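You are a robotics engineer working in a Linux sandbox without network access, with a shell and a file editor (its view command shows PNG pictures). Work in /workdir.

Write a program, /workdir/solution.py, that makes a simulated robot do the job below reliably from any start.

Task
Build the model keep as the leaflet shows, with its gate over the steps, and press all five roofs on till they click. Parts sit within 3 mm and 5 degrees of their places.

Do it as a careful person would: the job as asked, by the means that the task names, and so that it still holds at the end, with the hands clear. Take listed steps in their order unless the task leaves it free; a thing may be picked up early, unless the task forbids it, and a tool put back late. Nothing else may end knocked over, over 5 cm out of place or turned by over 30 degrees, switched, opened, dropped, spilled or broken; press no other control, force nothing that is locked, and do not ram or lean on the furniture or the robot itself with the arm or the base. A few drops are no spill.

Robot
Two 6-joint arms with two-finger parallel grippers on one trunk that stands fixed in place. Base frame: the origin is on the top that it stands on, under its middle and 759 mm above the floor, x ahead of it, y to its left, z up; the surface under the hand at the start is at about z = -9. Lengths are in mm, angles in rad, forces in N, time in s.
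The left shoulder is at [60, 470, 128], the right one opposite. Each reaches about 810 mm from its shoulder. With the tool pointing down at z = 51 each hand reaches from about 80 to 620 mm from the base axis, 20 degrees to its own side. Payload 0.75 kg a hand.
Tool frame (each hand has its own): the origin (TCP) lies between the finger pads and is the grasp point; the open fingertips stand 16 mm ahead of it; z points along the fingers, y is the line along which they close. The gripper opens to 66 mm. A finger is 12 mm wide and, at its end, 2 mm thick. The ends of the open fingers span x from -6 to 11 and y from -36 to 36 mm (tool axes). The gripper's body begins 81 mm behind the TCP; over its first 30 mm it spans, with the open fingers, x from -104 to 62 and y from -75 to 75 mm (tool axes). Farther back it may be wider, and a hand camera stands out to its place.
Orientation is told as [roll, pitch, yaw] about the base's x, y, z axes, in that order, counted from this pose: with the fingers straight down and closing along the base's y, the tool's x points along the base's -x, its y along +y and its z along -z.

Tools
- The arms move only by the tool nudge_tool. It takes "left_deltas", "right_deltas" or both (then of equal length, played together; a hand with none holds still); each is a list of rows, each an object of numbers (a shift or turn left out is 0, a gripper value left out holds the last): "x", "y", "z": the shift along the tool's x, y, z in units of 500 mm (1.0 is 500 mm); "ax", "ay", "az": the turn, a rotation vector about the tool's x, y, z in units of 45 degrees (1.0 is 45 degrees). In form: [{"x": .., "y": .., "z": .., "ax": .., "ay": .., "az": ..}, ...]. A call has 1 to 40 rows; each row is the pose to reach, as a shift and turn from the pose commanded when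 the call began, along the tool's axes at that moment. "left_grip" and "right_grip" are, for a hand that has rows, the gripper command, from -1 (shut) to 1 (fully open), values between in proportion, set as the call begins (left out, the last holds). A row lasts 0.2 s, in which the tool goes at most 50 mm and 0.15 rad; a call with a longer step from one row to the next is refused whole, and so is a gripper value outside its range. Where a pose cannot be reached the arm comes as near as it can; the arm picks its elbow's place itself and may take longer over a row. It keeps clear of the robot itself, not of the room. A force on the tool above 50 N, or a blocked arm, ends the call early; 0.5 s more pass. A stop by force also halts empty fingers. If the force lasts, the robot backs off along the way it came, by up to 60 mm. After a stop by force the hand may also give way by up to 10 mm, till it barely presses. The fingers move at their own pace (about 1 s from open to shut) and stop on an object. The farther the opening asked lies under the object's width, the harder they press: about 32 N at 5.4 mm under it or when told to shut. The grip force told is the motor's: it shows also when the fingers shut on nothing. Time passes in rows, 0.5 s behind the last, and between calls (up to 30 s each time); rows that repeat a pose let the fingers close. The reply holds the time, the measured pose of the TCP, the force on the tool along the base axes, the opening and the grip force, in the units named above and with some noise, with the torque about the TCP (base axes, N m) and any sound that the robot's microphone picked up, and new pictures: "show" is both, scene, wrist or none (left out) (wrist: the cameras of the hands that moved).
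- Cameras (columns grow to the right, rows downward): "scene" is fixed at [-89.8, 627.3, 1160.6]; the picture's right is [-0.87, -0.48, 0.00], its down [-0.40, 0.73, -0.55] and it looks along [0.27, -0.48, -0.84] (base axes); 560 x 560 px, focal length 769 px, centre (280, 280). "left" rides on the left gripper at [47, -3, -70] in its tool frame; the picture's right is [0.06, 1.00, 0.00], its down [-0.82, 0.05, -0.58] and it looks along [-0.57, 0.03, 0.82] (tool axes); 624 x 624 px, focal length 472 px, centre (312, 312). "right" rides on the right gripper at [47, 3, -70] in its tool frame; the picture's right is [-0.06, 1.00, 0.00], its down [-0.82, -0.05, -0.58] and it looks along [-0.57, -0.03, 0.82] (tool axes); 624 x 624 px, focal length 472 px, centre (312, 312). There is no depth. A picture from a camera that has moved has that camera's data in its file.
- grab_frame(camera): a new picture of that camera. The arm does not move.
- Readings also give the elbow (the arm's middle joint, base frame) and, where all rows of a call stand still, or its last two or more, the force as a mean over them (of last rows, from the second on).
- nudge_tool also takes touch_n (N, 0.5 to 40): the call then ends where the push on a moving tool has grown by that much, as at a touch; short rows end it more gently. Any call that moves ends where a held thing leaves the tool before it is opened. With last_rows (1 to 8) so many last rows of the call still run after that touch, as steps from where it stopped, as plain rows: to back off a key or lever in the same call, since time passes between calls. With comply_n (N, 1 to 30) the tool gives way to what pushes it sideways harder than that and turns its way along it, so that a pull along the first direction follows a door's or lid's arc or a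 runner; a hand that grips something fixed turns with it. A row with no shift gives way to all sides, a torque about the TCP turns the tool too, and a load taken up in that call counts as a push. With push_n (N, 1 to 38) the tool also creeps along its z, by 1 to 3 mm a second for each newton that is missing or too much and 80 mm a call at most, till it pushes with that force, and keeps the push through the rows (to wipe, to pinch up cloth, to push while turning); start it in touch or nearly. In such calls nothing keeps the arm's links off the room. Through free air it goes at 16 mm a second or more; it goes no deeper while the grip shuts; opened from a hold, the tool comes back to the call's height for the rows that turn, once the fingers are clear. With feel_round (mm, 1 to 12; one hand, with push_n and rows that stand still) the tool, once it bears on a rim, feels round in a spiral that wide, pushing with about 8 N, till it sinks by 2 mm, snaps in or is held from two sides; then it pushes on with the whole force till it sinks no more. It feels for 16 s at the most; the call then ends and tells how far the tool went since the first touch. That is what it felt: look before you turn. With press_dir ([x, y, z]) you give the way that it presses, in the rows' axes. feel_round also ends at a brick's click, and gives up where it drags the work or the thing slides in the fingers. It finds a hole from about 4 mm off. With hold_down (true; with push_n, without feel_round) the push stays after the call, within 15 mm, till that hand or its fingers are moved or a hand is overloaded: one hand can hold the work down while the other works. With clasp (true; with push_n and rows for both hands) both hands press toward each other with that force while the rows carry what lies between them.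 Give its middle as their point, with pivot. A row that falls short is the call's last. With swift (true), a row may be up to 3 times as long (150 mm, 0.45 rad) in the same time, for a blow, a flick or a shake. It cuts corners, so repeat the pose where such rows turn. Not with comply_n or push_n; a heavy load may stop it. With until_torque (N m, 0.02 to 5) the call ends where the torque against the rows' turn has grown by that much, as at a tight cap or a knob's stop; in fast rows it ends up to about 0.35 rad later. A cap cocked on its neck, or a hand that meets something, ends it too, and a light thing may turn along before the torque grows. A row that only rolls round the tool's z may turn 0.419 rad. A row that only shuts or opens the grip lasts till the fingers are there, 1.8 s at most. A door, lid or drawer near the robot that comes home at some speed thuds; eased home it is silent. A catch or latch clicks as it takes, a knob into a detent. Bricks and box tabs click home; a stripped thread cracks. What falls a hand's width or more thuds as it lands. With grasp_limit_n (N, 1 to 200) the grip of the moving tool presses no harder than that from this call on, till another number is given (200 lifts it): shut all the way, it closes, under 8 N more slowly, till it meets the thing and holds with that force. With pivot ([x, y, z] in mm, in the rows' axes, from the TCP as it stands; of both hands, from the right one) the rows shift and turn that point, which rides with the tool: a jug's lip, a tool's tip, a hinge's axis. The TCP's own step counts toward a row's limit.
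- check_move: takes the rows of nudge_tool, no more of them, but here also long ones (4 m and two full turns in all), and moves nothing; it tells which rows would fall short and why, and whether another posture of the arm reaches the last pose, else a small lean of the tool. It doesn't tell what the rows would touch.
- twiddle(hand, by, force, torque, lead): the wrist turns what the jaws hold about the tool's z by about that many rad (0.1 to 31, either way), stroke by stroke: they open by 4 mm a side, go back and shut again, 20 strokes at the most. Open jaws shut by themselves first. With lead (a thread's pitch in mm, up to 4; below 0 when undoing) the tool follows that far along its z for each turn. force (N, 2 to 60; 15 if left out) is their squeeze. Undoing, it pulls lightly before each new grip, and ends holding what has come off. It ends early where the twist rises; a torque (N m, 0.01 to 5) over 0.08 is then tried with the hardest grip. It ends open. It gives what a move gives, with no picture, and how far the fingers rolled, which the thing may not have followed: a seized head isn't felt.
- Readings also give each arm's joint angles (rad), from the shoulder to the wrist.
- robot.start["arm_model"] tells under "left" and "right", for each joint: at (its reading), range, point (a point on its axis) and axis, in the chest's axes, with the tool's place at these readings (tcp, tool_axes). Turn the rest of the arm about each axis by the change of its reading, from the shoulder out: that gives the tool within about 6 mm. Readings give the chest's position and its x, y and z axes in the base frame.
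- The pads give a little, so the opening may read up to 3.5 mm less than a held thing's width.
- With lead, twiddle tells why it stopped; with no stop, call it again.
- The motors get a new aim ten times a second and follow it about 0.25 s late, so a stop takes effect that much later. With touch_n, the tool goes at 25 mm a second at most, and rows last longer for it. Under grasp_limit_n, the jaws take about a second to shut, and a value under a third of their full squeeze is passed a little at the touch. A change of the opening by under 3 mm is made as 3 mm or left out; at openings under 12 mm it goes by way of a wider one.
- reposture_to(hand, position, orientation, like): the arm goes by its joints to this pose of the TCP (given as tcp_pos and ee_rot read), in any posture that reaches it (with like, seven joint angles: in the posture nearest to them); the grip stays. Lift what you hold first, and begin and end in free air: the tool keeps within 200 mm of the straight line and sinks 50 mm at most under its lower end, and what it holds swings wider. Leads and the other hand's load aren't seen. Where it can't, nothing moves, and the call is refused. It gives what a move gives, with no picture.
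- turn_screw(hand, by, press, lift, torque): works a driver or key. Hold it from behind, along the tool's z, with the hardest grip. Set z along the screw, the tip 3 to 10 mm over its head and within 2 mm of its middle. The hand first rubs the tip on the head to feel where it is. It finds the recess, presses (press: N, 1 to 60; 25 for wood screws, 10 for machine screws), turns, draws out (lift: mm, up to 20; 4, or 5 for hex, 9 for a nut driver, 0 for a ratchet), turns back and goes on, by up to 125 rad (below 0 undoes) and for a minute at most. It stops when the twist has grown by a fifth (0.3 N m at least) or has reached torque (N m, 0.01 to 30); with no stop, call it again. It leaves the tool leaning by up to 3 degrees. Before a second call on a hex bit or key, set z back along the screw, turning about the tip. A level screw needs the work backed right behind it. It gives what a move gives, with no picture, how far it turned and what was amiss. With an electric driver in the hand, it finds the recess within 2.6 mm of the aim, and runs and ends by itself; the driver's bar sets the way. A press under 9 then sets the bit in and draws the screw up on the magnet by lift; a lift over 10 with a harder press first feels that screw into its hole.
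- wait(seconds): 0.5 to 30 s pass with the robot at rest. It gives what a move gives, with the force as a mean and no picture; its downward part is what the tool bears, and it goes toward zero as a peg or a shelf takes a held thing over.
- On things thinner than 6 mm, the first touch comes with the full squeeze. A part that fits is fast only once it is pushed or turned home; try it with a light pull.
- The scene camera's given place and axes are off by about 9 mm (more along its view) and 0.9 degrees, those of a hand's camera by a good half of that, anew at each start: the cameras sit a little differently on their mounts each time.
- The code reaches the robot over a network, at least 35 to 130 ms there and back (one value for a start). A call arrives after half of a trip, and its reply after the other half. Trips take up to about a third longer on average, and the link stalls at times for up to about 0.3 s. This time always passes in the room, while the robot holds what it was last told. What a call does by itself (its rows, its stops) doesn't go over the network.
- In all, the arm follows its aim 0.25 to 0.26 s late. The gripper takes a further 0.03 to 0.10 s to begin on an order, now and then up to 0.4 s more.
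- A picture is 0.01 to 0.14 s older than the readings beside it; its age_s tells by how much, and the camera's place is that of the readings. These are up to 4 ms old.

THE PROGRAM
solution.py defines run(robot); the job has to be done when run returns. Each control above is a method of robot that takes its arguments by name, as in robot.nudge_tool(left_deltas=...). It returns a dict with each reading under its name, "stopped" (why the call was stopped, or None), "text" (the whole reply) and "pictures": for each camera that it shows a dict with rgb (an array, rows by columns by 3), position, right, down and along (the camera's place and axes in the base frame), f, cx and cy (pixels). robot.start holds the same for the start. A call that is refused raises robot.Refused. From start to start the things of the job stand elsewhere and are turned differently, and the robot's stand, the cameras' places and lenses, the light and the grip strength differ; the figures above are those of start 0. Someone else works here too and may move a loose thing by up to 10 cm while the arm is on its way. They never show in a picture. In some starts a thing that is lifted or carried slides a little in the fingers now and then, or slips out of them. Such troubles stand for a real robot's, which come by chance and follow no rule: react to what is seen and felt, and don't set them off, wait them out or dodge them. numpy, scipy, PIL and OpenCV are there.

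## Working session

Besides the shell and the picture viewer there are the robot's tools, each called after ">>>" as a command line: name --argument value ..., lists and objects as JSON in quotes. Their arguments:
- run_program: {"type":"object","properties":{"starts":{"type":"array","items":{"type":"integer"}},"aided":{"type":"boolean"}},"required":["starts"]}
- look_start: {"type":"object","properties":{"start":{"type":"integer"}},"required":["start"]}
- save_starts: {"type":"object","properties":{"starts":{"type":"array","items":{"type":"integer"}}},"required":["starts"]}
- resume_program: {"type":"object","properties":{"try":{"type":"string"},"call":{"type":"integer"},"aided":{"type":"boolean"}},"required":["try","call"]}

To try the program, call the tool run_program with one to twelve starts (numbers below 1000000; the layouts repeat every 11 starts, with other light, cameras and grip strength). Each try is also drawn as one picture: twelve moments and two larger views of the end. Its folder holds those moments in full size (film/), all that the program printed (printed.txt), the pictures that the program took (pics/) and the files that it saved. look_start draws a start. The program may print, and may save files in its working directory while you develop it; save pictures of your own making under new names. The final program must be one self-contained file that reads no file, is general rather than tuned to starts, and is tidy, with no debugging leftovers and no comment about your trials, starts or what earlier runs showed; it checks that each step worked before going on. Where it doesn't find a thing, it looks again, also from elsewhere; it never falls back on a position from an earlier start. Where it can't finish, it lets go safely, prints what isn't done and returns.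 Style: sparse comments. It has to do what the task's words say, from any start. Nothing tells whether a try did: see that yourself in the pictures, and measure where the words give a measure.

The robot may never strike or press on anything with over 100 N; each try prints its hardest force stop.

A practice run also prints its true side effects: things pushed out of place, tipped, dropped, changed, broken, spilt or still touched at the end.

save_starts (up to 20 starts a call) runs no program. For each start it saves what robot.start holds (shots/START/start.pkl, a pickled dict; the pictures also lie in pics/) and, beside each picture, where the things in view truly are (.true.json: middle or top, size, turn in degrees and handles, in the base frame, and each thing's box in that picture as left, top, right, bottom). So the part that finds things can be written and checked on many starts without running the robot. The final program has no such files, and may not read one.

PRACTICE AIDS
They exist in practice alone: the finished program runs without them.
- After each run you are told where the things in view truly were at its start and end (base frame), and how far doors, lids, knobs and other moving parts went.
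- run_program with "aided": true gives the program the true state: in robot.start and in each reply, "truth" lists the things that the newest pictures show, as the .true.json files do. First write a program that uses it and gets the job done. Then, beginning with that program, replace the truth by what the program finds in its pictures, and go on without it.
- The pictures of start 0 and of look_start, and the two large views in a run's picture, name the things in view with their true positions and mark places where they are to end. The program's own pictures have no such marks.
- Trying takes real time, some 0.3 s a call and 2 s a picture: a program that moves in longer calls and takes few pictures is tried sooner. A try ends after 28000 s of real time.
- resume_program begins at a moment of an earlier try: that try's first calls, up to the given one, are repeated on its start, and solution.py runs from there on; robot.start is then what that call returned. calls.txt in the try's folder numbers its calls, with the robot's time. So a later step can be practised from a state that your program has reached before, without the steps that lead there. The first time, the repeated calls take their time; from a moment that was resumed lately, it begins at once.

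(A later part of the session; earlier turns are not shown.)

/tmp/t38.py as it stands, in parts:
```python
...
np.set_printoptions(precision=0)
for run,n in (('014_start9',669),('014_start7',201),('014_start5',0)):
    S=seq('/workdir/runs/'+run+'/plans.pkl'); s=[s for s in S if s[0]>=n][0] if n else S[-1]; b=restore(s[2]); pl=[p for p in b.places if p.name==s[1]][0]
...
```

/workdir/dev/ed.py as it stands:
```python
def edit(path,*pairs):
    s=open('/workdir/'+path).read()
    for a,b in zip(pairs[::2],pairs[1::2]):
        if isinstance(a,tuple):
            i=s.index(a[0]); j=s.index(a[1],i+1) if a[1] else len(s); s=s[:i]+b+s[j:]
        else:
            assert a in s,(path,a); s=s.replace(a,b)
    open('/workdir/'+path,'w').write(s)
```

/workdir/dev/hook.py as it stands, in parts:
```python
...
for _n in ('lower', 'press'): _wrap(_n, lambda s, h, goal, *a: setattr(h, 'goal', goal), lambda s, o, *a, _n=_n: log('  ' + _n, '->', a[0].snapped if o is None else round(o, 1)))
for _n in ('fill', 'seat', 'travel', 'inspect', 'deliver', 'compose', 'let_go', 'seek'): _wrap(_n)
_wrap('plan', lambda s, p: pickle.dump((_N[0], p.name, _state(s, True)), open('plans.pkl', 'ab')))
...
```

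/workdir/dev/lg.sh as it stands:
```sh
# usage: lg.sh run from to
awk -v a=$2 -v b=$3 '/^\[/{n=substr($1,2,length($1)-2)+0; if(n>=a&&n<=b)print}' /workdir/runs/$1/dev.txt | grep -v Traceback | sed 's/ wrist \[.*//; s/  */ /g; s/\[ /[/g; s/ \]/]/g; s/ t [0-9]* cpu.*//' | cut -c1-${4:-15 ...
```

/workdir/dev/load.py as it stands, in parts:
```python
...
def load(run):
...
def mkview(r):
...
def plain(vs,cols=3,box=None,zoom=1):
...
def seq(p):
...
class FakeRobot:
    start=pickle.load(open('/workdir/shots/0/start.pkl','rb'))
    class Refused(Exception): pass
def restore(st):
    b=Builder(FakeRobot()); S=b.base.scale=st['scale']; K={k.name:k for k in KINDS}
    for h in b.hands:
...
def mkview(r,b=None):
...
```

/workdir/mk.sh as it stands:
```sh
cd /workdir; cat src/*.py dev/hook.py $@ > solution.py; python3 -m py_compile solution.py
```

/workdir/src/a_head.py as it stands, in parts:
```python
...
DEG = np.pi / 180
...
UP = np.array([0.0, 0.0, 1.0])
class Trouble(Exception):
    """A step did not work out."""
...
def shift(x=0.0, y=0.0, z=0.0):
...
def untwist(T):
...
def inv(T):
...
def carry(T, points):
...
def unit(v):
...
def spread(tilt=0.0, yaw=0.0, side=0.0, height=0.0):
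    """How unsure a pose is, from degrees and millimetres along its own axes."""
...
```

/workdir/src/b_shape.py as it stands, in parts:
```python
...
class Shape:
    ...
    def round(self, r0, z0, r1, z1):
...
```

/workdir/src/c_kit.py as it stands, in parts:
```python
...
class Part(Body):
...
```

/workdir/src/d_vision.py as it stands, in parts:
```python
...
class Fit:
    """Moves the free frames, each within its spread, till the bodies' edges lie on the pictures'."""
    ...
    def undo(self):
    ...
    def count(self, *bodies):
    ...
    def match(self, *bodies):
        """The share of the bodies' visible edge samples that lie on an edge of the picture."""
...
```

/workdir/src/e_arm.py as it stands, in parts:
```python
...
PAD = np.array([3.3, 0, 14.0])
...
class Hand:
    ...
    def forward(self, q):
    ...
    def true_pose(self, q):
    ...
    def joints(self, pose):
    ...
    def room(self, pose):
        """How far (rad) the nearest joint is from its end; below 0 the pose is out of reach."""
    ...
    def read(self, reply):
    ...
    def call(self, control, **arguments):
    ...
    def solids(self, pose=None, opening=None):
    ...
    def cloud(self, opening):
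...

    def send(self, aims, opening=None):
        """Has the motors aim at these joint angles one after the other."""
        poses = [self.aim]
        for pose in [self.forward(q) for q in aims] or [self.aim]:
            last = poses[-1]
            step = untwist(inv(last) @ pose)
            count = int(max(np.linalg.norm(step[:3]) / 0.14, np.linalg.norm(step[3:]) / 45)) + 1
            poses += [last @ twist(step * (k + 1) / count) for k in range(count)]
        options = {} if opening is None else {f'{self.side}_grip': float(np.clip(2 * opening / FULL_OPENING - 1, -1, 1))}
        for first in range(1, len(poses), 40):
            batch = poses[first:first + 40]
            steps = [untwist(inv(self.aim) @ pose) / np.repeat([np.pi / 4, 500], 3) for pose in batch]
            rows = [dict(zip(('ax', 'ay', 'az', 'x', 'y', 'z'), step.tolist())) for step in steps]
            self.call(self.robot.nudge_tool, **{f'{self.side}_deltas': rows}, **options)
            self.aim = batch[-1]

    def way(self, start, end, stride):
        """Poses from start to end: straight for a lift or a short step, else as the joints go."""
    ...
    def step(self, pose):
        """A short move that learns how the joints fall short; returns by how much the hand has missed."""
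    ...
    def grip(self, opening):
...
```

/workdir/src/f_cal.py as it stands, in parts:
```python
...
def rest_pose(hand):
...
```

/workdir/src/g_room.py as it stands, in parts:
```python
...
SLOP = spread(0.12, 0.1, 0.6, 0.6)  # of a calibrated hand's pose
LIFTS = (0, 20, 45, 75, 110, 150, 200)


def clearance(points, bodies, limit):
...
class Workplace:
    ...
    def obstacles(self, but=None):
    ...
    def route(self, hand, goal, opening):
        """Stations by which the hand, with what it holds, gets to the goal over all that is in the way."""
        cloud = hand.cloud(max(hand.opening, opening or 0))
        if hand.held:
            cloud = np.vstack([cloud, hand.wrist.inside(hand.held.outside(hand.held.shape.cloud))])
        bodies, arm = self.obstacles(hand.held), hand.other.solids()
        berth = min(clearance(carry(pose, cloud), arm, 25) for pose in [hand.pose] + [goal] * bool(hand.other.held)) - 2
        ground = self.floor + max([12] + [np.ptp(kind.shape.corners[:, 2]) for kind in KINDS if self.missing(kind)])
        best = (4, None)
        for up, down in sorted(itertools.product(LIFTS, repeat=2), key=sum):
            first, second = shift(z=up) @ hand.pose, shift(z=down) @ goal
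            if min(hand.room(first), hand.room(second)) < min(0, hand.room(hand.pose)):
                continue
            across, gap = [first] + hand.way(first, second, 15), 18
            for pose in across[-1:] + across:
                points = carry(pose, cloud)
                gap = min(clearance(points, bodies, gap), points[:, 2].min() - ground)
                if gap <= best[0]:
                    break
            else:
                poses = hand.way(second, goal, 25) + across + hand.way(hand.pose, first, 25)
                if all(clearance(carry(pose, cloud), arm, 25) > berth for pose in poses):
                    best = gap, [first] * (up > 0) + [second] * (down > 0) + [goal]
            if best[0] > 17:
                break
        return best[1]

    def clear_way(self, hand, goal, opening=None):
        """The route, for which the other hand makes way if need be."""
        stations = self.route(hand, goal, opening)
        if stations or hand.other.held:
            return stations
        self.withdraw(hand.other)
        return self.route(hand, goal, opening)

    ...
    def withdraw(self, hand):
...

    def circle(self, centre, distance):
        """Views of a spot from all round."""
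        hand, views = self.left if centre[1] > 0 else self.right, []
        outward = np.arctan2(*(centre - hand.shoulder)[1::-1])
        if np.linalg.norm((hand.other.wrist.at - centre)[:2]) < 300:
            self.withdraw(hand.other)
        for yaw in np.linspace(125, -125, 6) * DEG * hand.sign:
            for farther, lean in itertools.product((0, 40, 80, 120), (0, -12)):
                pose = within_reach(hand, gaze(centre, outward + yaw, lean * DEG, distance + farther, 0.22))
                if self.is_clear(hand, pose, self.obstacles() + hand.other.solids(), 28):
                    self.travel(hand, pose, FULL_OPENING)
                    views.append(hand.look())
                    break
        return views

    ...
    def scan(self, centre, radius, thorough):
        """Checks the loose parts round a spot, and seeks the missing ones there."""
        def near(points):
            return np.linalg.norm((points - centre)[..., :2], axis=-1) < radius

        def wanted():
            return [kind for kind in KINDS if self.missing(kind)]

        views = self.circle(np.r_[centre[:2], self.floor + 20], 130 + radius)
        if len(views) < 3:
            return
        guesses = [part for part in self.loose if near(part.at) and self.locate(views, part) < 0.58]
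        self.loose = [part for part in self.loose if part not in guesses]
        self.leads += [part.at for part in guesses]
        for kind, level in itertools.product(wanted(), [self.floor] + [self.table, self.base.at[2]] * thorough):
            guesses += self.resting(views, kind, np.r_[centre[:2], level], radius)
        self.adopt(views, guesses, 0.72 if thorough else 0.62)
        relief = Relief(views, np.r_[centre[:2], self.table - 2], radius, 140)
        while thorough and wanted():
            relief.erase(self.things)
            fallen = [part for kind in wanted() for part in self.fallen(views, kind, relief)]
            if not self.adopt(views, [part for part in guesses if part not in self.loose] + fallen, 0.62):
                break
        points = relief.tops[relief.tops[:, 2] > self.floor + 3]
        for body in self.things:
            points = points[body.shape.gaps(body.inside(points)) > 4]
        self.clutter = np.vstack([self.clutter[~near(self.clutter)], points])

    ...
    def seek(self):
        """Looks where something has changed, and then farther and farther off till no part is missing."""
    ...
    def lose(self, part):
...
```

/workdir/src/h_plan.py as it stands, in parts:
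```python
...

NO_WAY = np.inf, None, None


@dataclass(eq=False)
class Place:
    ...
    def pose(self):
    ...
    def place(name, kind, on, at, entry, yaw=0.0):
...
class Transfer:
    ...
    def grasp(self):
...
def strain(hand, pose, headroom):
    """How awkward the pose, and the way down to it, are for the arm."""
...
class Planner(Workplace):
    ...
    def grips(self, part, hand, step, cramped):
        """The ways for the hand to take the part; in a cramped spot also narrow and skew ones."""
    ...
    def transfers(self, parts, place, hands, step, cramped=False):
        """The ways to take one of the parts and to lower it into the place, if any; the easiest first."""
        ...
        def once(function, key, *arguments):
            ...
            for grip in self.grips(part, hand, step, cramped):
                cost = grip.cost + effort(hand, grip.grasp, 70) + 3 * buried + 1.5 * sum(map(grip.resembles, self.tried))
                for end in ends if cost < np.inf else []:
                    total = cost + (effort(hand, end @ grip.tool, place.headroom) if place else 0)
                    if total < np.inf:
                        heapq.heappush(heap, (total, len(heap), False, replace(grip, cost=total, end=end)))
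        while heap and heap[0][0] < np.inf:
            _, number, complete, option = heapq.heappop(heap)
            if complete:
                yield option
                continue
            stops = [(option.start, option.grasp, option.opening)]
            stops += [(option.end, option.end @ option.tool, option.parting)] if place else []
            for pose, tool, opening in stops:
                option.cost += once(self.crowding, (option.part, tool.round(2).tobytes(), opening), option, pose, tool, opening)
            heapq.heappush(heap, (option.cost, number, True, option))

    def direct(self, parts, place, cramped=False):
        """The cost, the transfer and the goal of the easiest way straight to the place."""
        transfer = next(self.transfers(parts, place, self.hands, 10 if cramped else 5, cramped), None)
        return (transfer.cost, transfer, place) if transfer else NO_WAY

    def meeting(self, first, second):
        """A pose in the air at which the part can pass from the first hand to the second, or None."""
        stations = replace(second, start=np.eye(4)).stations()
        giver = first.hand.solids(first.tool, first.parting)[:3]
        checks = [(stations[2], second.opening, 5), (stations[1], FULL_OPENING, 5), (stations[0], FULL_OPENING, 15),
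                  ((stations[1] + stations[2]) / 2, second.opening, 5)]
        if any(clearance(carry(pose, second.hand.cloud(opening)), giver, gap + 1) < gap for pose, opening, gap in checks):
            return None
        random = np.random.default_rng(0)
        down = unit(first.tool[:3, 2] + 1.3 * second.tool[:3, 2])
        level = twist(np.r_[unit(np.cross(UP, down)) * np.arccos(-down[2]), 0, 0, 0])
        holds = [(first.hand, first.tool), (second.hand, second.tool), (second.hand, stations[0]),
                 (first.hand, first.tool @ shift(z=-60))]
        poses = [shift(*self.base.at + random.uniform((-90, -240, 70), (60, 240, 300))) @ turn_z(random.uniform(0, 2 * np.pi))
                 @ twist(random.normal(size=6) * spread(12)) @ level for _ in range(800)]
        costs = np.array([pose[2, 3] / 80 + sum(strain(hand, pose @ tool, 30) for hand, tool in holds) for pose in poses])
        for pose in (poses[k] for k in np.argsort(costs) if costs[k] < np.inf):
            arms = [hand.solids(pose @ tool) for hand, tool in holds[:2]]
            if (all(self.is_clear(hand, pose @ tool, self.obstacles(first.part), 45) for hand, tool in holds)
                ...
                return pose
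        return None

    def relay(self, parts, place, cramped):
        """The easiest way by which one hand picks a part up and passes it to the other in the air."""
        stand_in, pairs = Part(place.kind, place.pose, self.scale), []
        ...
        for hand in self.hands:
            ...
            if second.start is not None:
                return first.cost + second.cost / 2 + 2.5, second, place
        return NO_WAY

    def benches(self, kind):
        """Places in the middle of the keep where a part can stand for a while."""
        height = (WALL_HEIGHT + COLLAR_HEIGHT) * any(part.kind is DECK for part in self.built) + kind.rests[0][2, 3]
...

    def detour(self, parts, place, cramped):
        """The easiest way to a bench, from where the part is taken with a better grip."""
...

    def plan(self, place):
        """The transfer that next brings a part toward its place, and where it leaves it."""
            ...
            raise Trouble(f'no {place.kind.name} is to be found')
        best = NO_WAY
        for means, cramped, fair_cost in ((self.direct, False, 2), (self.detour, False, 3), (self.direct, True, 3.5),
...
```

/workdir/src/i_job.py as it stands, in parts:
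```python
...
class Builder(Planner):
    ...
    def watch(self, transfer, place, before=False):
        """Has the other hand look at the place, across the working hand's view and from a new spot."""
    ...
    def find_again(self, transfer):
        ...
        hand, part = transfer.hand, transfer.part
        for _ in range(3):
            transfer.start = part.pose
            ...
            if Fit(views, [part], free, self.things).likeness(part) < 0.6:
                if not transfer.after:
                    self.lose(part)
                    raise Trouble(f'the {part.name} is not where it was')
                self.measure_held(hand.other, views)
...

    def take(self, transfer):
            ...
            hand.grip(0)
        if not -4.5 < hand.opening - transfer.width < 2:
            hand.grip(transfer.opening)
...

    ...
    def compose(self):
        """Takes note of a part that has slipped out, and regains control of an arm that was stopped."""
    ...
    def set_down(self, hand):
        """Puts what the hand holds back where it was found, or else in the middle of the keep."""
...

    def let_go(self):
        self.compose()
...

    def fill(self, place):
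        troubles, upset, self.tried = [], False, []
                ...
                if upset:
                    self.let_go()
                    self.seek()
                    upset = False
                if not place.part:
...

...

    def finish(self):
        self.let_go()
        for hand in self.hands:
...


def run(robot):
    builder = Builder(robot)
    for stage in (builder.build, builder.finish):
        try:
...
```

```bash
cd /workdir && sh dev/lg.sh 017_start3 170 186 170; echo; sh dev/lg.sh 017_start5 530 560 260; echo; sh dev/lg.sh 017_start7 160 228 150 | grep -v "fit look"; echo;  sh dev/lg.sh 017_start9 366 390
```

```text
[170] fit look_at_keep base 1369 match 0.92 like 0.99 base [0. 0. -0. 0. -0.1 0.]
[170] held corner tower [0.9 -0.4 -0.1 2.4 0.2 0.6] L0.86
[170] fit aim_at corner tower 1900 match 0.90 like 0.85 pinch [0.1 -0.1 0.1 0.1 -0. -0.]
[171] step aim [-0.4 1.7 20.6] at [0.9 0.1 27.7] F [1.3 -0.7 -0.4] w 33.2
[172] step aim [-2.1 0. 17.4] at [1.1 0.7 21.8] F [0. 5.5 -0.4] w 33.2
[173] step aim [-1.7 0.6 13.5] at [0.9 0.1 18.6] F [0.7 5.3 0.7] w 33.2
[174] step aim [-1.8 0.7 15.2] at [0.4 -0. 17.8] F [0.1 1.9 0.4] w 33.2
[175] lower aim [0.1 1.1 1.8] at [0.3 0.5 8.2] F [-0.5 2.2 1.1] w 33.2
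[176] lower aim [0.4 0.7 -7.9] at [-0.2 -0.1 -0.7] F [-0.3 1.2 0.] w 33.2
[177] lower aim [0.7 1. -10.1] at [-0.2 -0.1 -0.7] F [-0.1 2.7 3.4] w 33.2
[177] lower -> -0.7
[181] fit look_at_keep base 1500 match 0.88 like 0.99 base [0. 0. 0. 0.2 -0.1 0.]
[181] fit inspect corner tower 504 match 0.87 like 0.87 corner tower [-0. 0.2 -0.2 -0.4 0.1 -0.1]
[181] == bench left window wall [307.2 225.8 -0.7] cost 0.22 lean 5 pinch [0. 0. 29.6] q [-1.1 0.6 1.2 -0. 1.2 -0.] room 0.52
[181] TROUBLE travel there is no free way for the hand
[183] == bench left window wall [353.3 233.2 -0.9] cost 0.24 lean 5 pinch [0. 0. 29.6] q [-1.1 0.6 1.2 -0. 1.2 -0.] room 0.52
[183] TROUBLE travel there is no free way for the hand
[185] == bench left window wall [334.8 351.2 -0.4] cost 0.33 lean 5 pinch [0. 0. 29.6] q [-1.1 0.6 1.2 -0. 1.2 -0.] room 0.52
[185] TROUBLE travel there is no free way for the hand

[530] took w 40.9 of 42.1 [0. -0.2 0. 0.4 0. -1.2] 30.7
[533] fit look_at_keep base 3203 match 0.82 like 0.92 base [0. 0. -0.2 -0.8 -0.4 0.]
[533] held small roof [0. -0.3 0. 0.1 0.2 0.5] L0.87
[533] fit aim_at small roof 3399 match 0.83 like 0.87 pinch [0. 0.1 0. -0. -0. 0.1]
[534] step aim [-1.4 -1.3 15.9] at [0.4 -0.4 20.7] F [-0.2 -1. 1.7] w 40.9
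[535] step aim [-0.9 -1.2 12.] at [0.6 0.2 16.3] F [0.7 1.2 0.8] w 40.9
[536] step aim [-1.2 -1.4 9.5] at [0.6 0.2 14.1] F [1.3 0.4 1.3] w 40.9
[537] step aim [-1.3 -1.4 7.3] at [0.7 0.6 12.6] F [0.6 -0.6 1.4] w 40.9
[538] lower aim [-0.6 -2. -2.5] at [0.5 -0. 3.8] F [-0.1 1. 1.6] w 40.9
[539] TEXT heard: snap
[539] lower aim [-0.7 -2.1 -9.1] at [0.1 0.3 0.] F [0.2 -0.3 8.] w 40.9
[539] lower -> 0.0
[543] fit look_at_keep base 3550 match 0.82 like 0.92 base [0. 0. 0.1 0.1 0.3 0.]
[543] fit inspect small roof 229 match 0.89 like 0.89 small roof [0.1 0. -0. 0.2 0.1 -0.2]
[543] == back right roof right small roof [211.5 -430.6 -1.4] cost 1.33 lean -0 pinch [0. 0. 5.3] q [1. 0.3 1.5 0. 1.4 -0.2] room 0.79
[545] watch [50] [204.2 22.4 219.5] worker yaw 65
[547] fit find_again small roof 114 match 0.95 like 0.95 small roof [-0. 0.1 -0. -0.7 0.6 -0.2]
[549] TEXT right hand out of reach, approached as far as the arm can: row 3 (row 3: the arm would meet the robot's body; short by 4.0 mm and 0.0 rad)
[549] TROUBLE take a pose was out of reach
[554] reset right [-0. 0.1 -0. 0.2 0.2 -0.1]
[554] == back right roof right small roof [210.8 -430. -1.7] cost 2.02 lean -0 pinch [0. 0. 5.3] q [1. 0.3 1.5 0. 1.4 -0.2] room 0.79
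[555] watch [50] [204.4 21.9 219.3] worker yaw 65
[557] fit find_again small roof 113 match 0.98 like 0.98 small roof [0.1 0.1 -0. 0.5 0.4 -0.2]
[559] TEXT right hand out of reach, approached as far as the arm can: row 4 (row 4: the arm would meet the robot's body; short by 8.0 mm and 0.0 rad)
[559] TROUBLE take a pose was out of reach

[168] found
[168] found window wall [356.0, 201.0, 6.0] 173 t75 L0.94; corner tower [342.0, 120.0, 19.0] -73 t90 L0.85;
[168] found window wall [303.0, 207.0, 5.0] 173 t68 L0.91;
[168] missing {} clutter 7695 cpu 149
[168] == front left tower left corner tower [341.5 120.1 18.9] cost 5.32 lean 50 pinch [0. 0. 75.] q [-1. 0.1 2.2 -1.4 0.4 1.7] room 0.12
[169] watch [50] [196.8 -78.5 178.3] worker yaw -85
[171] fit find_again corner tower 300 match 0.89 like 0.89 corner tower [0.2 -0. -0.3 0. 0.1 -0.]
[176] TROUBLE take the fingers missed the corner tower
[178] SCAN [341.5 120.1 18.8] 125
[191] found
[191] found corner tower [342.0, 120.0, 18.0] -72 t90 L0.88;
[191] missing {} clutter 8256 cpu 183
[191] RELAY left [0. 0. 35.3] [0. 75. 0. -14.4 0. 34.8] meet [25.3 45.1 -45.8 340. -133.1 141.8]
[191] == front left tower right corner tower [342. 120.1 18.5] cost 0.41 lean -0 pinch [0. 0. 50.7] q [1.2 0.8 0.9 -0. 1.5 -0.3] room 0.41
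[194] fit find_again corner tower 283 match 0.84 like 0.84 corner tower [-0. -0.1 -0.2 -0.3 -0.6 -0.7]
[201] TROUBLE take the fingers missed the corner tower
[203] SCAN [341.3 120.2 19.1] 125
[215] found
[215] found corner tower [342.0, 110.0, 15.0] 115 t87 L0.88;
[215] missing {} clutter 8923 cpu 221
[215] == front left tower left corner tower [342.2 110.2 15.5] cost 4.59 lean 50 pinch [0. 0. 75.] q [-1. 0.1 2.2 -1.4 0.4 1.7] room 0.12
[216] watch [50] [194.9 -76.8 177.9] worker yaw -85
[219] fit find_again corner tower 305 match 0.90 like 0.90 corner tower [0. -0.1 -0.2 0.3 -0.6 -0.3]
[226] TROUBLE take the fingers missed the corner tower
[228] SCAN [341.9 110.7 15.] 125

[366] took w 10.6 of 11.1 [0. -0.2 0. -0.2 0. -1.3] 25.2
[367] INJECT battlement [342.4 -27.2 114.6]
[369] TROUBLE seat injected drop
[374] reset right [0. 0.1 0. 0.5 -0.1 -0.4]
[376] SCAN [344.5 -36.3 115.9] 125
[389] found
[389] found battlement [351.0, -51.0, 79.0] 143 t89 L0.86;
[389] missing {} clutter 6172 cpu 139
[389] TROUBLE plan no battlement can be brought there
```

```bash
cd /workdir && cat > /tmp/t42.py <<'EOF'
exec(open('/workdir/dev/load.py').read())
R=load('runs/017_start7'); A=[r for r in R if 160<r['n']<228]; print([(r['n'],r['tag'][-10:]) for r in A])
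R9=load('runs/017_start9')
plain([mkview(r) for r in A if 'find' in r['tag']][:3]+[mkview(r) for r in R if 228<r['n']<242][2:4]+[mkview(R9[-3])],3,zoom=.8)
EOF
python3 /tmp/t42.py
```

```text
[(162, 'tower scan'), (164, 'tower scan'), (166, 'tower scan'), (168, 'tower scan'), (171, 'tower take'), (181, 'tower scan'), (183, 'tower scan'), (185, 'tower scan'), (187, 'tower scan'), (189, 'tower scan'), (191, 'tower scan'), (194, 'tower take'), (205, 'tower scan'), (207, 'tower scan'), (209, 'tower scan'), (211, 'tower scan'), (213, 'tower scan'), (215, 'tower scan'), (219, 'tower take')]
```

View /workdir/pics/a.png

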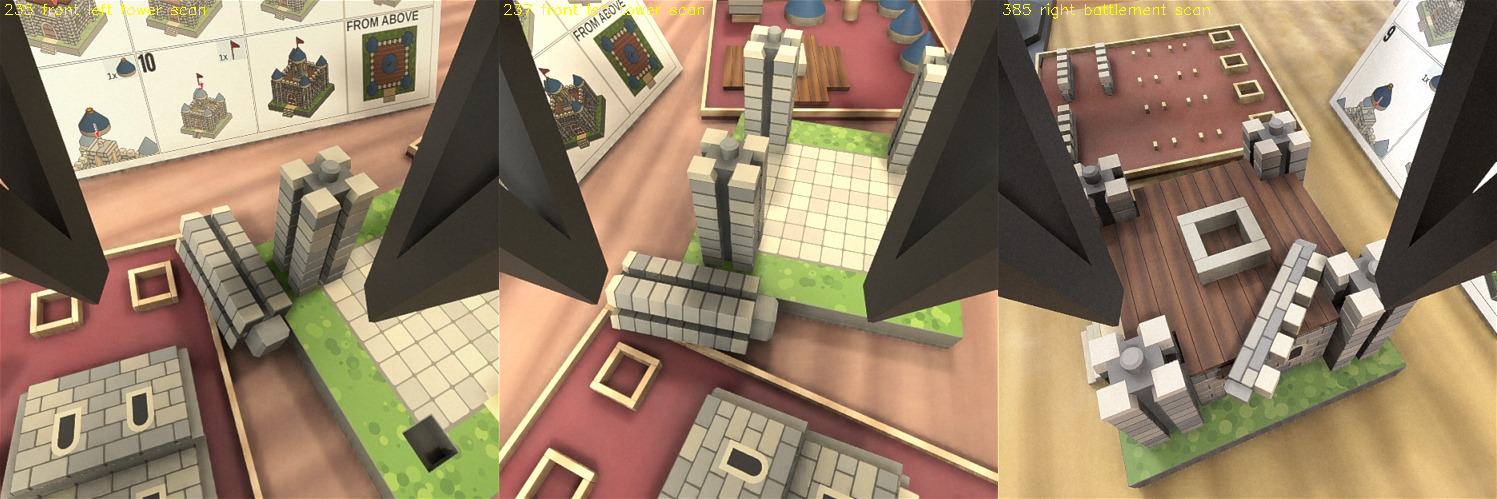

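```bash
cd /workdir && cat > /tmp/t43.py <<'EOF'
exec(open('/workdir/dev/load.py').read())
np.set_printoptions(precision=2)
S=seq('runs/017_start3/plans.pkl'); s=[s for s in S if s[0]>=181][0]; b=restore(s[2]); pl=[p for p in b.places if p.name==s[1]][0]
tr,to=b.plan(pl)
def trav(h,goal,*a,**k):
    print(h.side,'from',h.pose[:3,3],h.q,'room',h.room(h.pose),'to',goal[:3,3],h.joints(goal),h.room(goal), 'other',h.other.pose[:3,3])
    print(b.route(h,goal,66)); cl=h.cloud(66)
    for up in LIFTS: print(up,'%.2f %.2f'%(h.room(shift(z=up)@h.pose),h.room(shift(z=up)@goal)),[(o.name,round(clearance(carry(shift(z=up)@P,cl),[o],30))) for P in (h.pose,goal) for o in b.obstacles() if clearance(carry(shift(z=up)@P,cl),[o],30)<30])
    for p in h.way(h.pose,goal,30): print(p[:3,3],[(o.name,round(clearance(carry(p,cl),[o],30))) for o in b.obstacles() if clearance(carry(p,cl),[o],30)<30])
b.travel=trav; b.watch(tr,to,True)
EOF
python3 /tmp/t43.py; sed -n 1,3p runs/017_start5/calls.txt; python3 - <<'EOF'
import pickle
D=pickle.load(open('/workdir/runs/016_start5/x3.pkl','rb'))
for s,T,o in D:
    if 'meet' in o['text']: print({k:v for k,v in o.items() if k!='truth'}); break
EOF
```

```text
right from [323.82 -77.27 157.44] [ 0.87  0.35  1.34  0.28  1.37 -1.34] room 0.7673491641248649 to [176.12 -97.64 114.86] [ 1.49 -0.04  2.13 -0.68  0.75  1.35] 0.5002603963157192 other [217.68   9.47 135.5 ]
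None
0 0.77 0.50 []
20 0.71 0.55 []
45 0.63 0.62 []
75 0.53 0.71 []
110 0.39 0.81 []
150 0.21 0.93 []
200 -0.21 0.81 []
[320.58 -77.62 155.25] []
[317.29 -78.03 153.09] []
[313.91 -78.5  150.91] [('corner tower', 30)]
[310.36 -79.06 148.7 ] [('corner tower', 28)]
[306.6  -79.7  146.44] [('corner tower', 25)]
[302.59 -80.43 144.12] [('corner tower', 23)]
[298.33 -81.27 141.76] [('corner tower', 20)]
[293.79 -82.2  139.39] [('corner tower', 19)]
[288.99 -83.22 137.04] [('corner tower', 20)]
[283.94 -84.32 134.74] [('corner tower', 17)]
[278.67 -85.46 132.54] [('corner tower', 16)]
[273.18 -86.61 130.47] [('corner tower', 18)]
[267.52 -87.75 128.57] [('corner tower', 15)]
[261.71 -88.84 126.86] [('corner tower', 14)]
[255.78 -89.85 125.34] [('corner tower', 13)]
[249.75 -90.77 124.02] [('corner tower', 13)]
[243.67 -91.57 122.87] [('corner tower', 15)]
[237.57 -92.28 121.87] [('corner tower', 15)]
[231.5  -92.89 121.01] [('corner tower', 17)]
[225.5  -93.42 120.25] [('corner tower', 18)]
[219.63 -93.9  119.57] [('corner tower', 25)]
[213.93 -94.33 118.95] []
[208.45 -94.73 118.38] []
[203.21 -95.13 117.84] []
[198.23 -95.52 117.33] []
[193.49 -95.91 116.83] []
[188.97 -96.31 116.34] []
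[184.62 -96.72 115.86] []
[180.36 -97.16 115.36] []
[176.12 -97.64 114.86] []
1 1.9 s reposture_to
2 3.3 s reposture_to
3 6.5 s nudge_tool
{'stopped': None, 'text': "left hand would fall short: row 1 (row 1: the arm would meet the robot's body; short by 10.0 mm and 0.017 rad; no clear posture reaches the last pose from here)", 'left hand would fall short': "row 1 (row 1: the arm would meet the robot's body; short by 10.0 mm and 0.017 rad; no clear posture reaches the last pose from here)", 'pictures': {}}
```

```bash
cd /workdir && python3 - <<'EOF'
import pickle,re,collections
D=pickle.load(open('/workdir/runs/016_start5/x3.pkl','rb'))
for t,n in collections.Counter(re.sub(r'left|right','',re.sub(r'[-\d.]+','#',o['text']))[34:260] for _,_,o in D).most_common(12): print(n,t)
EOF
grep -h "==.*back right roof" runs/0{08,09,11}_start5/dev.txt runs/011_start16/dev.txt | cut -c1-170
```

```text
1065 
133  #: joint # at its end (# is at the shoulder); short by # mm and # rad; another posture of the arm reaches the last pose)
113  #: the arm would meet the robot's body; short by # mm and # rad; no clear posture reaches the last pose from here)
61  #: the arm would meet the robot's body; short by # mm and # rad; no clear posture reaches the last pose from here; it does with the tool turned by [#, #, #] rad about the base axes)
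14  #: the arm would meet the robot's body; short by # mm and # rad; another posture of the arm reaches the last pose)
9  #: joint # at its end (# is at the shoulder); short by # mm and # rad; no clear posture reaches the last pose from here; it does with the tool turned by [#, #, #] rad about the base axes)
4  #: joint # at its end (# is at the shoulder); short by # mm and # rad; no clear posture reaches the last pose from here)
1  #: the arm can't take that pose from this posture; short by # mm and # rad; no clear posture reaches the last pose from here; it does with the tool turned by [#, #, #] rad about the base axes)
[474] == back right roof right small roof [ 211.3 -430.3   -1. ] cost 0.58 lean -0 pinch [0.  0.  5.3] q [ 1.   0.3  1.5  0.   1.4 -0.4] room 0.79 t 973 cpu 74
[462] == back right roof right small roof [ 210.3 -430.5   -2.9] cost 0.56 lean -0 pinch [0.  0.  5.3] q [ 1.   0.3  1.5  0.   1.4 -0.2] room 0.79 t 1005 cpu 81
```

```bash
cd /workdir && cat > /tmp/t44.py <<'EOF'
exec(open('/workdir/dev/load.py').read())
np.set_printoptions(precision=1)
run='017_start7'; M=seq(f'runs/{run}/moves.pkl'); R=load('runs/'+run); S=seq(f'runs/{run}/plans.pkl'); tried=[]
for n in (168,191,215):
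    s=[s for s in S if s[0]>=n][0]; b=restore(s[2]); pl=[p for p in b.places if p.name==s[1]][0]; b.tried=tried
    tr,to=b.plan(pl); f=tr.after or tr; tried.append(f); print(n,'w %.1f open %.1f skew %.0f'%(f.width,f.opening,f.skew/DEG),'part z row',f.part.pose[2,:3]*10,'tool z',f.grasp[:3,2]*10,'y',f.grasp[:3,1]*10)
    for m in M:
        if n<m['n']<n+12 and m['side']=='left' and m['who'][1]!='travel' and m['who'][0]!='move' or n<m['n']<n+12 and 'step' in m['who']: print('   ',m['n'],m['who'][:2],(inv(f.grasp)@b.left.true_pose(m['q']))[:3,3],np.array(m['F']),m['w'])
plain([mkview(r) for r in R if r['n'] in (171,194,219)],3,zoom=.7)
EOF
python3 /tmp/t44.py
```

```text
168 w 37.6 open 61.9 skew -26 part z row [-4.4 -9.  -0. ] tool z [-6.4 -3.3 -6.9] y [ 3.8  6.5 -6.6]
    173 ['move', 'step'] [ 1.3 -2.5 -4.8] [-3.7  4.2  5.2] 61.9
    174 ['move', 'step'] [ 0.9 -2.8 -4.8] [-3.6  4.6  7.4] 61.9
    175 ['grip', 'take'] [ 0.9 -2.8 -4.8] [-4.2  3.9  7.2] 61.9
191 w 37.6 open 55.9 skew -26 part z row [-4.4 -9.  -0. ] tool z [ 1.4 -6.1 -7.8] y [ 0.1  7.9 -6.2]
    196 ['move', 'step'] [-0.8 -0.7 -1.6] [-1.8  2.2  0.5] 56.1
    197 ['move', 'step'] [-1.  -0.5 -1.6] [-1.6  0.3 -0.1] 56.1
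    198 ['move', 'step'] [ 0.2 -1.  -1.3] [-0.2  0.9  0.6] 56.1
    199 ['grip', 'take'] [-1.1 -4.8 -2.9] [0.1 1.  4.5] 39.8
    200 ['grip', 'take'] [ 1.3 -1.6 -1.2] [-1.4  1.3 -0.2] 55.8
215 w 37.6 open 61.9 skew 26 part z row [4.3 9.  0.5] tool z [-5.4 -1.  -8.4] y [-2.8  9.6  0.7]
    221 ['move', 'step'] [ 1.1  0.8 -0.9] [ 1.8 -0.4  1.3] 61.9
    222 ['move', 'step'] [-0.2  1.3  2. ] [-4.9  3.4  1.3] 61.9
    223 ['move', 'step'] [-0.7  0.4  1.8] [-2.3  2.7 -1. ] 61.9
    224 ['grip', 'take'] [ 1.2 -1.1 -5.1] [ 4.1 -3.3  3.5] 40.5
    225 ['grip', 'take'] [ 0.8 -1.4 -5. ] [ 3.8 -3.   0.7] 61.5
```

View /workdir/pics/a.png

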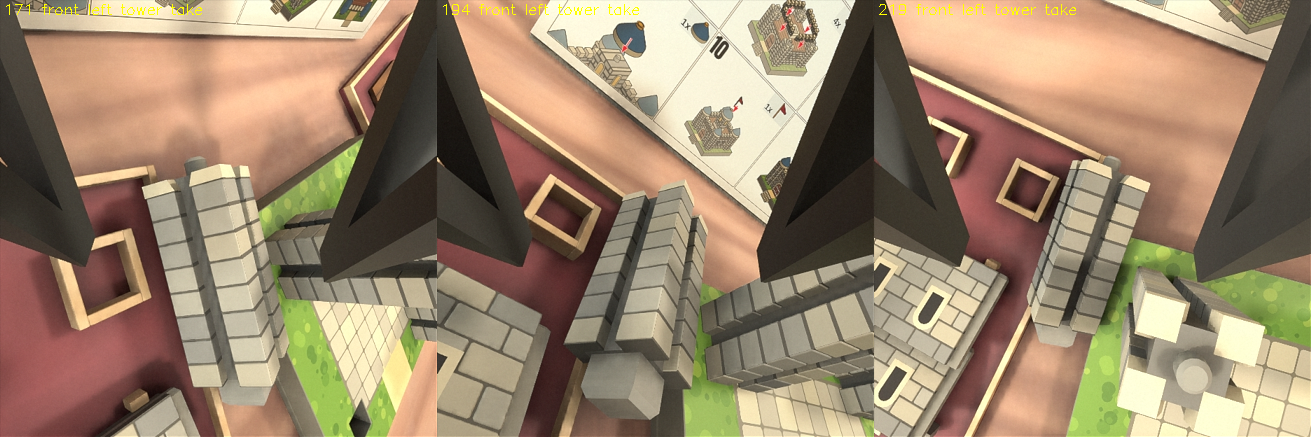

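```bash
cd /workdir && cat > /tmp/e3.py <<'EOF'
exec(open('/workdir/dev/ed.py').read())
edit('src/e_arm.py',
'''            steps = [untwist(inv(self.aim) @ pose) / np.repeat([np.pi / 4, 500], 3) for pose in batch]
            rows = [dict(zip(('ax', 'ay', 'az', 'x', 'y', 'z'), step.tolist())) for step in steps]
            self.call(self.robot.nudge_tool, **{f'{self.side}_deltas': rows}, **options)
''','''            self.call(self.robot.nudge_tool, **self.deltas(batch), **options)
''',
'''    def send(self, aims''','''    def deltas(self, poses):
        steps = [untwist(inv(self.aim) @ pose) / np.repeat([np.pi / 4, 500], 3) for pose in poses]
        return {f'{self.side}_deltas': [dict(zip(('ax', 'ay', 'az', 'x', 'y', 'z'), step.tolist())) for step in steps]}

    def is_barred(self, pose):
        """Whether the arm's own foot is in the way of this pose, or nearly."""
        toward = self.shoulder * [1, 1, 0] - pose[:3, 3]
        if np.linalg.norm(toward) > 240:
            return False
        nearer = self.forward(self.joints(shift(*6 * unit(toward) - 5 * UP) @ pose))
        return 'no clear posture' in self.robot.check_move(**self.deltas([nearer]))['text']

    def send(self, aims''')
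edit('src/h_plan.py',
'''            if complete:
                yield option
                continue
''','''            if complete:
                if not once(option.hand.is_barred, (option.hand, option.grasp.round(2).tobytes()), option.grasp):
                    yield option
                continue
''')
edit('src/g_room.py',
("        best = (4, None)\n","    def clear_way("),
'''        best = (4, None)
        for aside, (up, down) in itertools.product((0, 80, 160), sorted(itertools.product(LIFTS, repeat=2), key=sum)):
            first, last = shift(z=up) @ hand.pose, shift(z=down) @ goal
            second = shift(y=aside * hand.sign) @ first
            if min(map(hand.room, (first, second, last))) < min(0, hand.room(hand.pose)):
                continue
            across, gap = [first] + hand.way(first, second, 15) + hand.way(second, last, 15), 18
            for pose in across[-1:] + across:
                points = carry(pose, cloud)
                gap = min(clearance(points, bodies, gap), points[:, 2].min() - ground)
                if gap <= best[0]:
                    break
            else:
                poses = hand.way(last, goal, 25) + across + hand.way(hand.pose, first, 25)
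                if all(clearance(carry(pose, cloud), arm, 25) > berth for pose in poses):
                    best = gap, [first] * (up > 0) + [second] * (aside > 0) + [last] * (down > 0) + [goal]
            if best[0] > 17:
                break
        return best[1]

''',
'''        if len(views) < 3:
            return
''','''        if len(views) < 3:
            return
        keep = [self.base] + self.built
        known, fit = (Fit(views, keep, {self.base: spread(0, 2, 5) * k}, self.things) for k in (0, 1))
        if fit.count(*keep) < 500 or fit.match(*keep) < known.match(*keep) + 0.1:
            fit.undo()
''')
edit('src/i_job.py',
"        if not -4.5 < hand.opening - transfer.width < 2:","        if not -4.5 < hand.opening - transfer.width < (2 if part.upright else 4) + 16 * abs(transfer.skew):",
"""            if not transfer.after:
                self.lose(part)
            raise Trouble(f'the fingers missed""","""            self.leads += [part.at] * (not transfer.after)
            raise Trouble(f'the fingers missed""")
edit('dev/load.py',"    class Refused(Exception): pass\n","    class Refused(Exception): pass\nHand.is_barred=lambda h,p:(lambda P:bool(np.maximum(np.hypot(P[:,0],P[:,1])-135+P[:,2]/3,P[:,2]-110).min()<0))(carry(p,h.cloud(55))-h.shoulder*[1,1,0])\n")
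EOF
python3 /tmp/e3.py; cat > /tmp/t45.py <<'EOF'
import time
exec(open('/workdir/dev/load.py').read())
np.set_printoptions(precision=0)
S=seq('runs/017_start3/plans.pkl'); s=[s for s in S if s[0]>=181][0]; b=restore(s[2]); pl=[p for p in b.places if p.name==s[1]][0]
tr,to=b.plan(pl)
def trav(h,goal,*a,**k): t=time.time(); print([p[:3,3] for p in b.route(h,goal,66)],time.time()-t)
b.travel=trav; b.watch(tr,to,True); trav(b.left,rest_pose(b.left))
S=seq('runs/017_start9/plans.pkl'); s=S[-1]; b=restore(s[2]); pl=[p for p in b.places if p.name==s[1]][0]; p=[p for p in b.loose if not p.upright][0]
for h in b.hands:
  for c in (False,True):
    L=list(b.transfers([p],None,[h],15,c)); print(h.side,c,len(L),[(carry(t.tool,PAD),round(t.cost,1),t.grasp[:3,2]*10) for t in L[:3]])
for g in b.grips(p,b.left,15,False):
    if g.grasp[2,2]<-.9 and g.width>15:
        P=carry(g.grasp,b.left.cloud(g.width+7)); print(carry(g.tool,PAD),g.grasp[:3,2]*10,'%.1f'%strain(b.left,g.grasp,70),[(o.name,round(clearance(P,[o],3),1)) for o in b.obstacles() if clearance(P,[o],3)<3])
EOF
python3 /tmp/t45.py | cut -c1-260 | sed 's/np.float64//g' | head -24
```

```text
Traceback (most recent call last):
  File "/tmp/t45.py", line 7, in <module>
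    b.travel=trav; b.watch(tr,to,True); trav(b.left,rest_pose(b.left))
                   ~~~~~~~^^^^^^^^^^^^
  File "/workdir/src/i_job.py", line 31, in watch
    self.travel(hand, pose, FULL_OPENING, make_way=before)
    ~~~~~~~~~~~^^^^^^^^^^^^^^^^^^^^^^^^^^^^^^^^^^^^^^^^^^^
  File "/tmp/t45.py", line 6, in trav
    def trav(h,goal,*a,**k): t=time.time(); print([p[:3,3] for p in b.route(h,goal,66)],time.time()-t)
                                                                    ~~~~~~~^^^^^^^^^^^
TypeError: 'NoneType' object is not iterable
```

```bash
cd /workdir && cat > /tmp/t46.py <<'EOF'
import time
exec(open('/workdir/dev/load.py').read())
np.set_printoptions(precision=0)
S=seq('runs/017_start3/plans.pkl'); s=[s for s in S if s[0]>=181][0]; b=restore(s[2]); pl=[p for p in b.places if p.name==s[1]][0]
tr,to=b.plan(pl)
def trav(h,goal,*a,**k):
    t=time.time(); r=b.route(h,goal,66); print(h.side,r and [p[:3,3] for p in r],'%.1fs'%(time.time()-t),[round(clearance(carry(P,h.cloud(66)),h.other.solids(),25)) for P in (h.pose,goal)])
b.travel=trav; b.watch(tr,to,True); trav(b.left,rest_pose(b.left)); trav(b.right,rest_pose(b.right))
h=b.left; print(h.q*10,h.room(h.pose),h.opening)
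for up in LIFTS: print(up,'%.2f'%h.room(shift(z=up)@h.pose),[(o.name,round(clearance(carry(shift(z=up)@h.pose,h.cloud(66)),[o],30))) for o in b.obstacles()+h.other.solids() if clearance(carry(shift(z=up)@h.pose,h.cloud(66)),[o],30)<30])
EOF
python3 /tmp/t46.py; sed -i '4,7d' /tmp/t45.py; python3 /tmp/t45.py | sed 's/np.float64//g; s/array//g' | cut -c1-200 | head -24
```

```text
right None 1.7s [25, -31]
left None 0.6s [25, 25]
right [array([ 290., -410.,  215.])] 0.0s [25, 25]
[-15.   7.  10.   9.  18. -21.] 0.29224492940934743 46.2
0 0.29 [('corner tower', 21), ('trunk', 16)]
20 0.26 [('trunk', 16)]
45 0.22 [('trunk', 16)]
75 0.16 [('trunk', 16), ('palm', 26)]
110 0.09 [('trunk', 16), ('palm', 12)]
150 -0.00 [('trunk', 16), ('palm', 15)]
200 -0.21 [('trunk', 16), ('palm', 26)]
left False 0 []
left True 0 []
right False 8 [(([ 0.,  0., 10.]), (0.7), ([  0.,  -0., -10.])), (([ 0.,  0., 10.]), (0.9), ([  2.,   2., -10.])), (([ 0., 17., 10.]), (1.1), ([  0.,  -0., -10.]))]
right True 42 [(([ 0.,  0., 10.]), (0.7), ([  0.,  -0., -10.])), (([ 0.,  0., 10.]), (0.9), ([  2.,   2., -10.])), (([ 0.,  0., 10.]), (0.9), ([  0.,  -0., -10.]))]
[ 0.  0. 10.] [  2.   2. -10.] inf [('plank deck', (2.8))]
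[ 0.  0. 10.] [  0.  -0. -10.] inf []
[ 0.  0. 10.] [ -1.  -2. -10.] inf [('corner tower', (1.3)), ('plank deck', (2.6))]
[ 0.  0. 10.] [ -1.  -2. -10.] inf [('corner tower', (1.5)), ('plank deck', (2.8))]
[ 0.  0. 10.] [  0.  -0. -10.] inf []
[ 0.  0. 10.] [  2.   2. -10.] inf [('plank deck', (2.6))]
[ 0. 17. 10.] [  2.   2. -10.] inf [('plank deck', (2.8))]
[ 0. 17. 10.] [  0.  -0. -10.] inf []
[ 0. 17. 10.] [ -1.  -2. -10.] inf [('plank deck', (2.6))]
[ 0. 17. 10.] [ -1.  -2. -10.] inf [('plank deck', (2.8))]
[ 0. 17. 10.] [  0.  -0. -10.] inf []
[ 0. 17. 10.] [  2.   2. -10.] inf [('plank deck', (2.6))]
[  0. -17.  10.] [  2.   2. -10.] inf [('corner tower', (1.4)), ('plank deck', (2.8))]
[  0. -17.  10.] [  0.  -0. -10.] inf [('corner tower', (-1.4))]
[  0. -17.  10.] [ -1.  -2. -10.] inf [('corner tower', (-4.0)), ('plank deck', (2.6))]
[  0. -17.  10.] [ -1.  -2. -10.] inf [('corner tower', (-5.7)), ('plank deck', (2.5))]
[  0. -17.  10.] [  0.  -0. -10.] inf [('corner tower', (-3.4))]
[  0. -17.  10.] [  2.   2. -10.] inf [('corner tower', (-0.4)), ('plank deck', (2.6))]
[ 0. 33. 10.] [  2.   2. -10.] inf [('corner tower', (0.6))]
[ 0. 33. 10.] [  0.  -0. -10.] inf []
```

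```bash
cd /workdir && cat > /tmp/e4.py <<'EOF'
exec(open('/workdir/dev/ed.py').read())
edit('src/g_room.py',
"LIFTS = (0, 20, 45, 75, 110, 150, 200)\n","LIFTS = sorted(itertools.product((0, 20, 45, 75, 110, 150, 200), repeat=2), key=sum)\nSIDESTEPS = (0, 0), (0, 80), (60, 0), (60, 120), (-50, 60)\n",
"for aside, (up, down) in itertools.product((0, 80, 160), sorted(itertools.product(LIFTS, repeat=2), key=sum)):","for (ahead, aside), (up, down) in itertools.product(SIDESTEPS, LIFTS):",
"shift(y=aside * hand.sign) @ first","shift(ahead, aside * hand.sign) @ first",
"[second] * (aside > 0)","[second] * bool(ahead or aside)",
'''    def circle(''','''    def rest(self):
        for hand in sorted(self.hands, key=lambda hand: not self.route(hand, rest_pose(hand), None)):
            self.withdraw(hand)

    def circle(''')
edit('src/h_plan.py',
'''
NO_WAY = np.inf, None, None

''','',
('    def direct(','    def meeting('),
'''    def direct(self, parts, place, cramped=False):
        """The cost of the easiest transfer straight to the place, and that transfer."""
        transfer = next(self.transfers(parts, place, self.hands, 10 if cramped else 5, cramped), None)
        return transfer.cost if transfer else np.inf, transfer

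''',
"+ 2.5, second, place\n        return NO_WAY","+ 2.5, second\n        return np.inf, None",
'"""The easiest way by which one hand picks a part up and passes it to the other in the air."""','"""The same where one hand picks a part up and passes it to the other in the air."""',
"can stand for a while.","can stand till it is taken with a better grip.",
('    def detour(','    def plan('),'',
('        best = NO_WAY',None),
'''        best = np.inf, None, None
        for means, cramped, fair in ((self.direct, False, 2), (self.direct, True, 3), (self.relay, False, 4.5), (self.relay, True, 6)):
            for goal in (place, *self.benches(place.kind)):
                cost, transfer = means(parts, goal, cramped)
                if transfer and goal is not place:
                    cost += 1 + self.direct([Part(place.kind, goal.pose, self.scale)], place)[0]
                best = min(best, (cost, transfer, goal), key=lambda way: way[0])
                if goal is place and best[0] < fair:
                    break
            if best[0] < fair + 1:
                break
        if not best[1]:
            raise Trouble(f'no {place.kind.name} can be brought there')
        return best[1:]


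''')
edit('src/i_job.py',
'''                    self.let_go()
                    self.seek()
''','''                    self.stand_back()
                    self.seek()
''',
('    def let_go(','    def fill('),
'''    def stand_back(self):
        self.compose()
        for hand in self.hands:
            if hand.held:
                self.set_down(hand)
        self.rest()

''',
('''
    def finish(''','''

def run('''),'',
"(builder.build, builder.finish)","(builder.build, builder.stand_back)")
edit('dev/hook.py',"'let_go'","'stand_back'")
EOF
python3 /tmp/e4.py; sed -i 's/for up in LIFTS.*//' /tmp/t46.py; python3 /tmp/t46.py; sed -i "s/('014_start9',669),('014_start7',201),('014_start5',0)/('017_start9',0),('017_start7',168),('014_start5',0)/; s/range(3)/range(2)/" /tmp/t38.py; python3 /tmp/t38.py; tail -32 src/i_job.py
```

```text
right None 2.6s [25, -31]
left None 1.1s [25, 25]
right [array([ 290., -410.,  215.])] 0.0s [25, 25]
[-15.   7.  10.   9.  18. -21.] 0.29224492940934743 46.2
017_start9 right battlement [205. 326.  -2.] [ 0. -0. 10.]
no battlement can be brought there 10.303866863250732
017_start7 front left tower [342. 120.  19.] [10. -2. -0.]
   front left tower  left 5.31 5.31 [ 0.  0. 75.] [-6. -3. -7.] 24.344640137963143 -26.0 5s
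   front left tower relay left 2.63 0.42 [ 0.  0. 20.] [ 4. -1. -9.] 18.344640137963143 26.0 8s
014_start5 back right roof [ 211. -431.   -1.] [-0. -0. 10.]
   back right roof  right 2.60 2.60 [0. 0. 5.] [ -1.  -1. -10.] 13 0.0 1s
   back right roof  right 2.81 2.81 [0. 0. 5.] [ -1.  -1. -10.] 13 0.0 1s
                    upset = False
                if not place.part:
                    self.carry_out(*self.plan(place))
                if place.part:
                    return
            except Trouble as trouble:
                troubles, upset = troubles + [str(trouble)], True
                if troubles.count(str(trouble)) > (3 if self.tried else 2):
                    raise
        raise Trouble(f'the {place.name} cannot be fitted')

    def build(self):
        for hand in self.hands:
            hand.reset(rest_pose(hand))
        if not any(calibrate(self.hands, self.base) for _ in range(3)):
            raise Trouble('the base is not to be found')
        self.places = leaflet_steps(self.base)
        self.survey()
        for place in self.places:
            self.fill(place)


def run(robot):
    builder = Builder(robot)
    for stage in (builder.build, builder.stand_back):
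        try:
            stage()
        except Trouble as trouble:
            print(f'Stopped: {trouble}.')
    undone = [place.name for place in builder.places if not place.part]
    undone += [f'{place.name} (on, but no click was heard)' for place in builder.unheard]
    print('Not done: ' + ', '.join(undone) if undone else 'The keep is built.')
```

```bash
cd /workdir && cat >> /tmp/t46.py <<'EOF'
for a in ((0,80),(60,120)):
    P=shift(*a,20)@h.pose; print(a,'%.2f'%h.room(P),h.joints(P)*10)
    for p in (h.way(h.pose,P,40)+h.way(P,rest_pose(h),60)[::3])[:9]: print('  ',p[:3,3],[(o.name,round(clearance(carry(p,h.cloud(66)),[o],30))) for o in b.obstacles()+h.other.solids() if clearance(carry(p,h.cloud(66)),[o],30)<30])
S=seq('runs/017_start9/plans.pkl'); s=S[-1]; b=restore(s[2]); pl=[p for p in b.places if p.name==s[1]][0]; p=[p for p in b.loose if not p.upright][0]
for g in [pl,*b.benches(pl.kind)]:
    print(g.name,[len(list(b.transfers([Part(pl.kind,g.pose,b.scale)],g,[h],15))) for h in b.hands], b.direct([Part(pl.kind,g.pose,b.scale)],pl)[0], b.relay([p],g,True)[0])
print({tuple(carry(t.tool,PAD).round().tolist()) for t in b.transfers([p],None,[b.right],15,True)})
EOF
python3 /tmp/t46.py | tail -n +5
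```

```text
(0, 80) 0.40 [-15.   4.  15.   9.  17. -22.]
   [218.  17. 139.] [('corner tower', 22), ('trunk', 9)]
   [218.  29. 143.] [('corner tower', 25), ('trunk', -1)]
   [218.  46. 148.] [('corner tower', 30), ('trunk', -15)]
   [218.  64. 152.] [('trunk', -30)]
   [218.  78. 154.] [('trunk', -28)]
   [218.  89. 156.] [('trunk', -23)]
   [227.  98. 158.] [('trunk', -9)]
   [255. 129. 164.] []
   [283. 170. 171.] []
(60, 120) 0.54 [-14.   3.  17.   9.  16. -22.]
   [224.  17. 139.] [('corner tower', 25), ('trunk', 13)]
   [233.  28. 143.] [('corner tower', 27), ('trunk', 8)]
   [243.  43. 147.] [('trunk', 2)]
   [253.  62. 151.] [('trunk', 4)]
   [263.  83. 154.] [('corner tower', 29), ('trunk', 14), ('palm', 23)]
   [270. 102. 155.] [('trunk', 27), ('palm', 29)]
   [274. 117. 155.] []
   [278. 129. 156.] []
   [284. 139. 157.] []
right battlement [0, 0] inf inf
bench [19, 22] inf 4.649067266190102
bench [18, 23] inf 4.9159805993356915
bench [19, 57] inf 4.669086693554963
bench [18, 8] inf 4.865522670114703
{(0.0, 0.0, 10.0), (0.0, 33.0, 10.0), (0.0, 17.0, 10.0), (0.0, -17.0, 10.0)}
```

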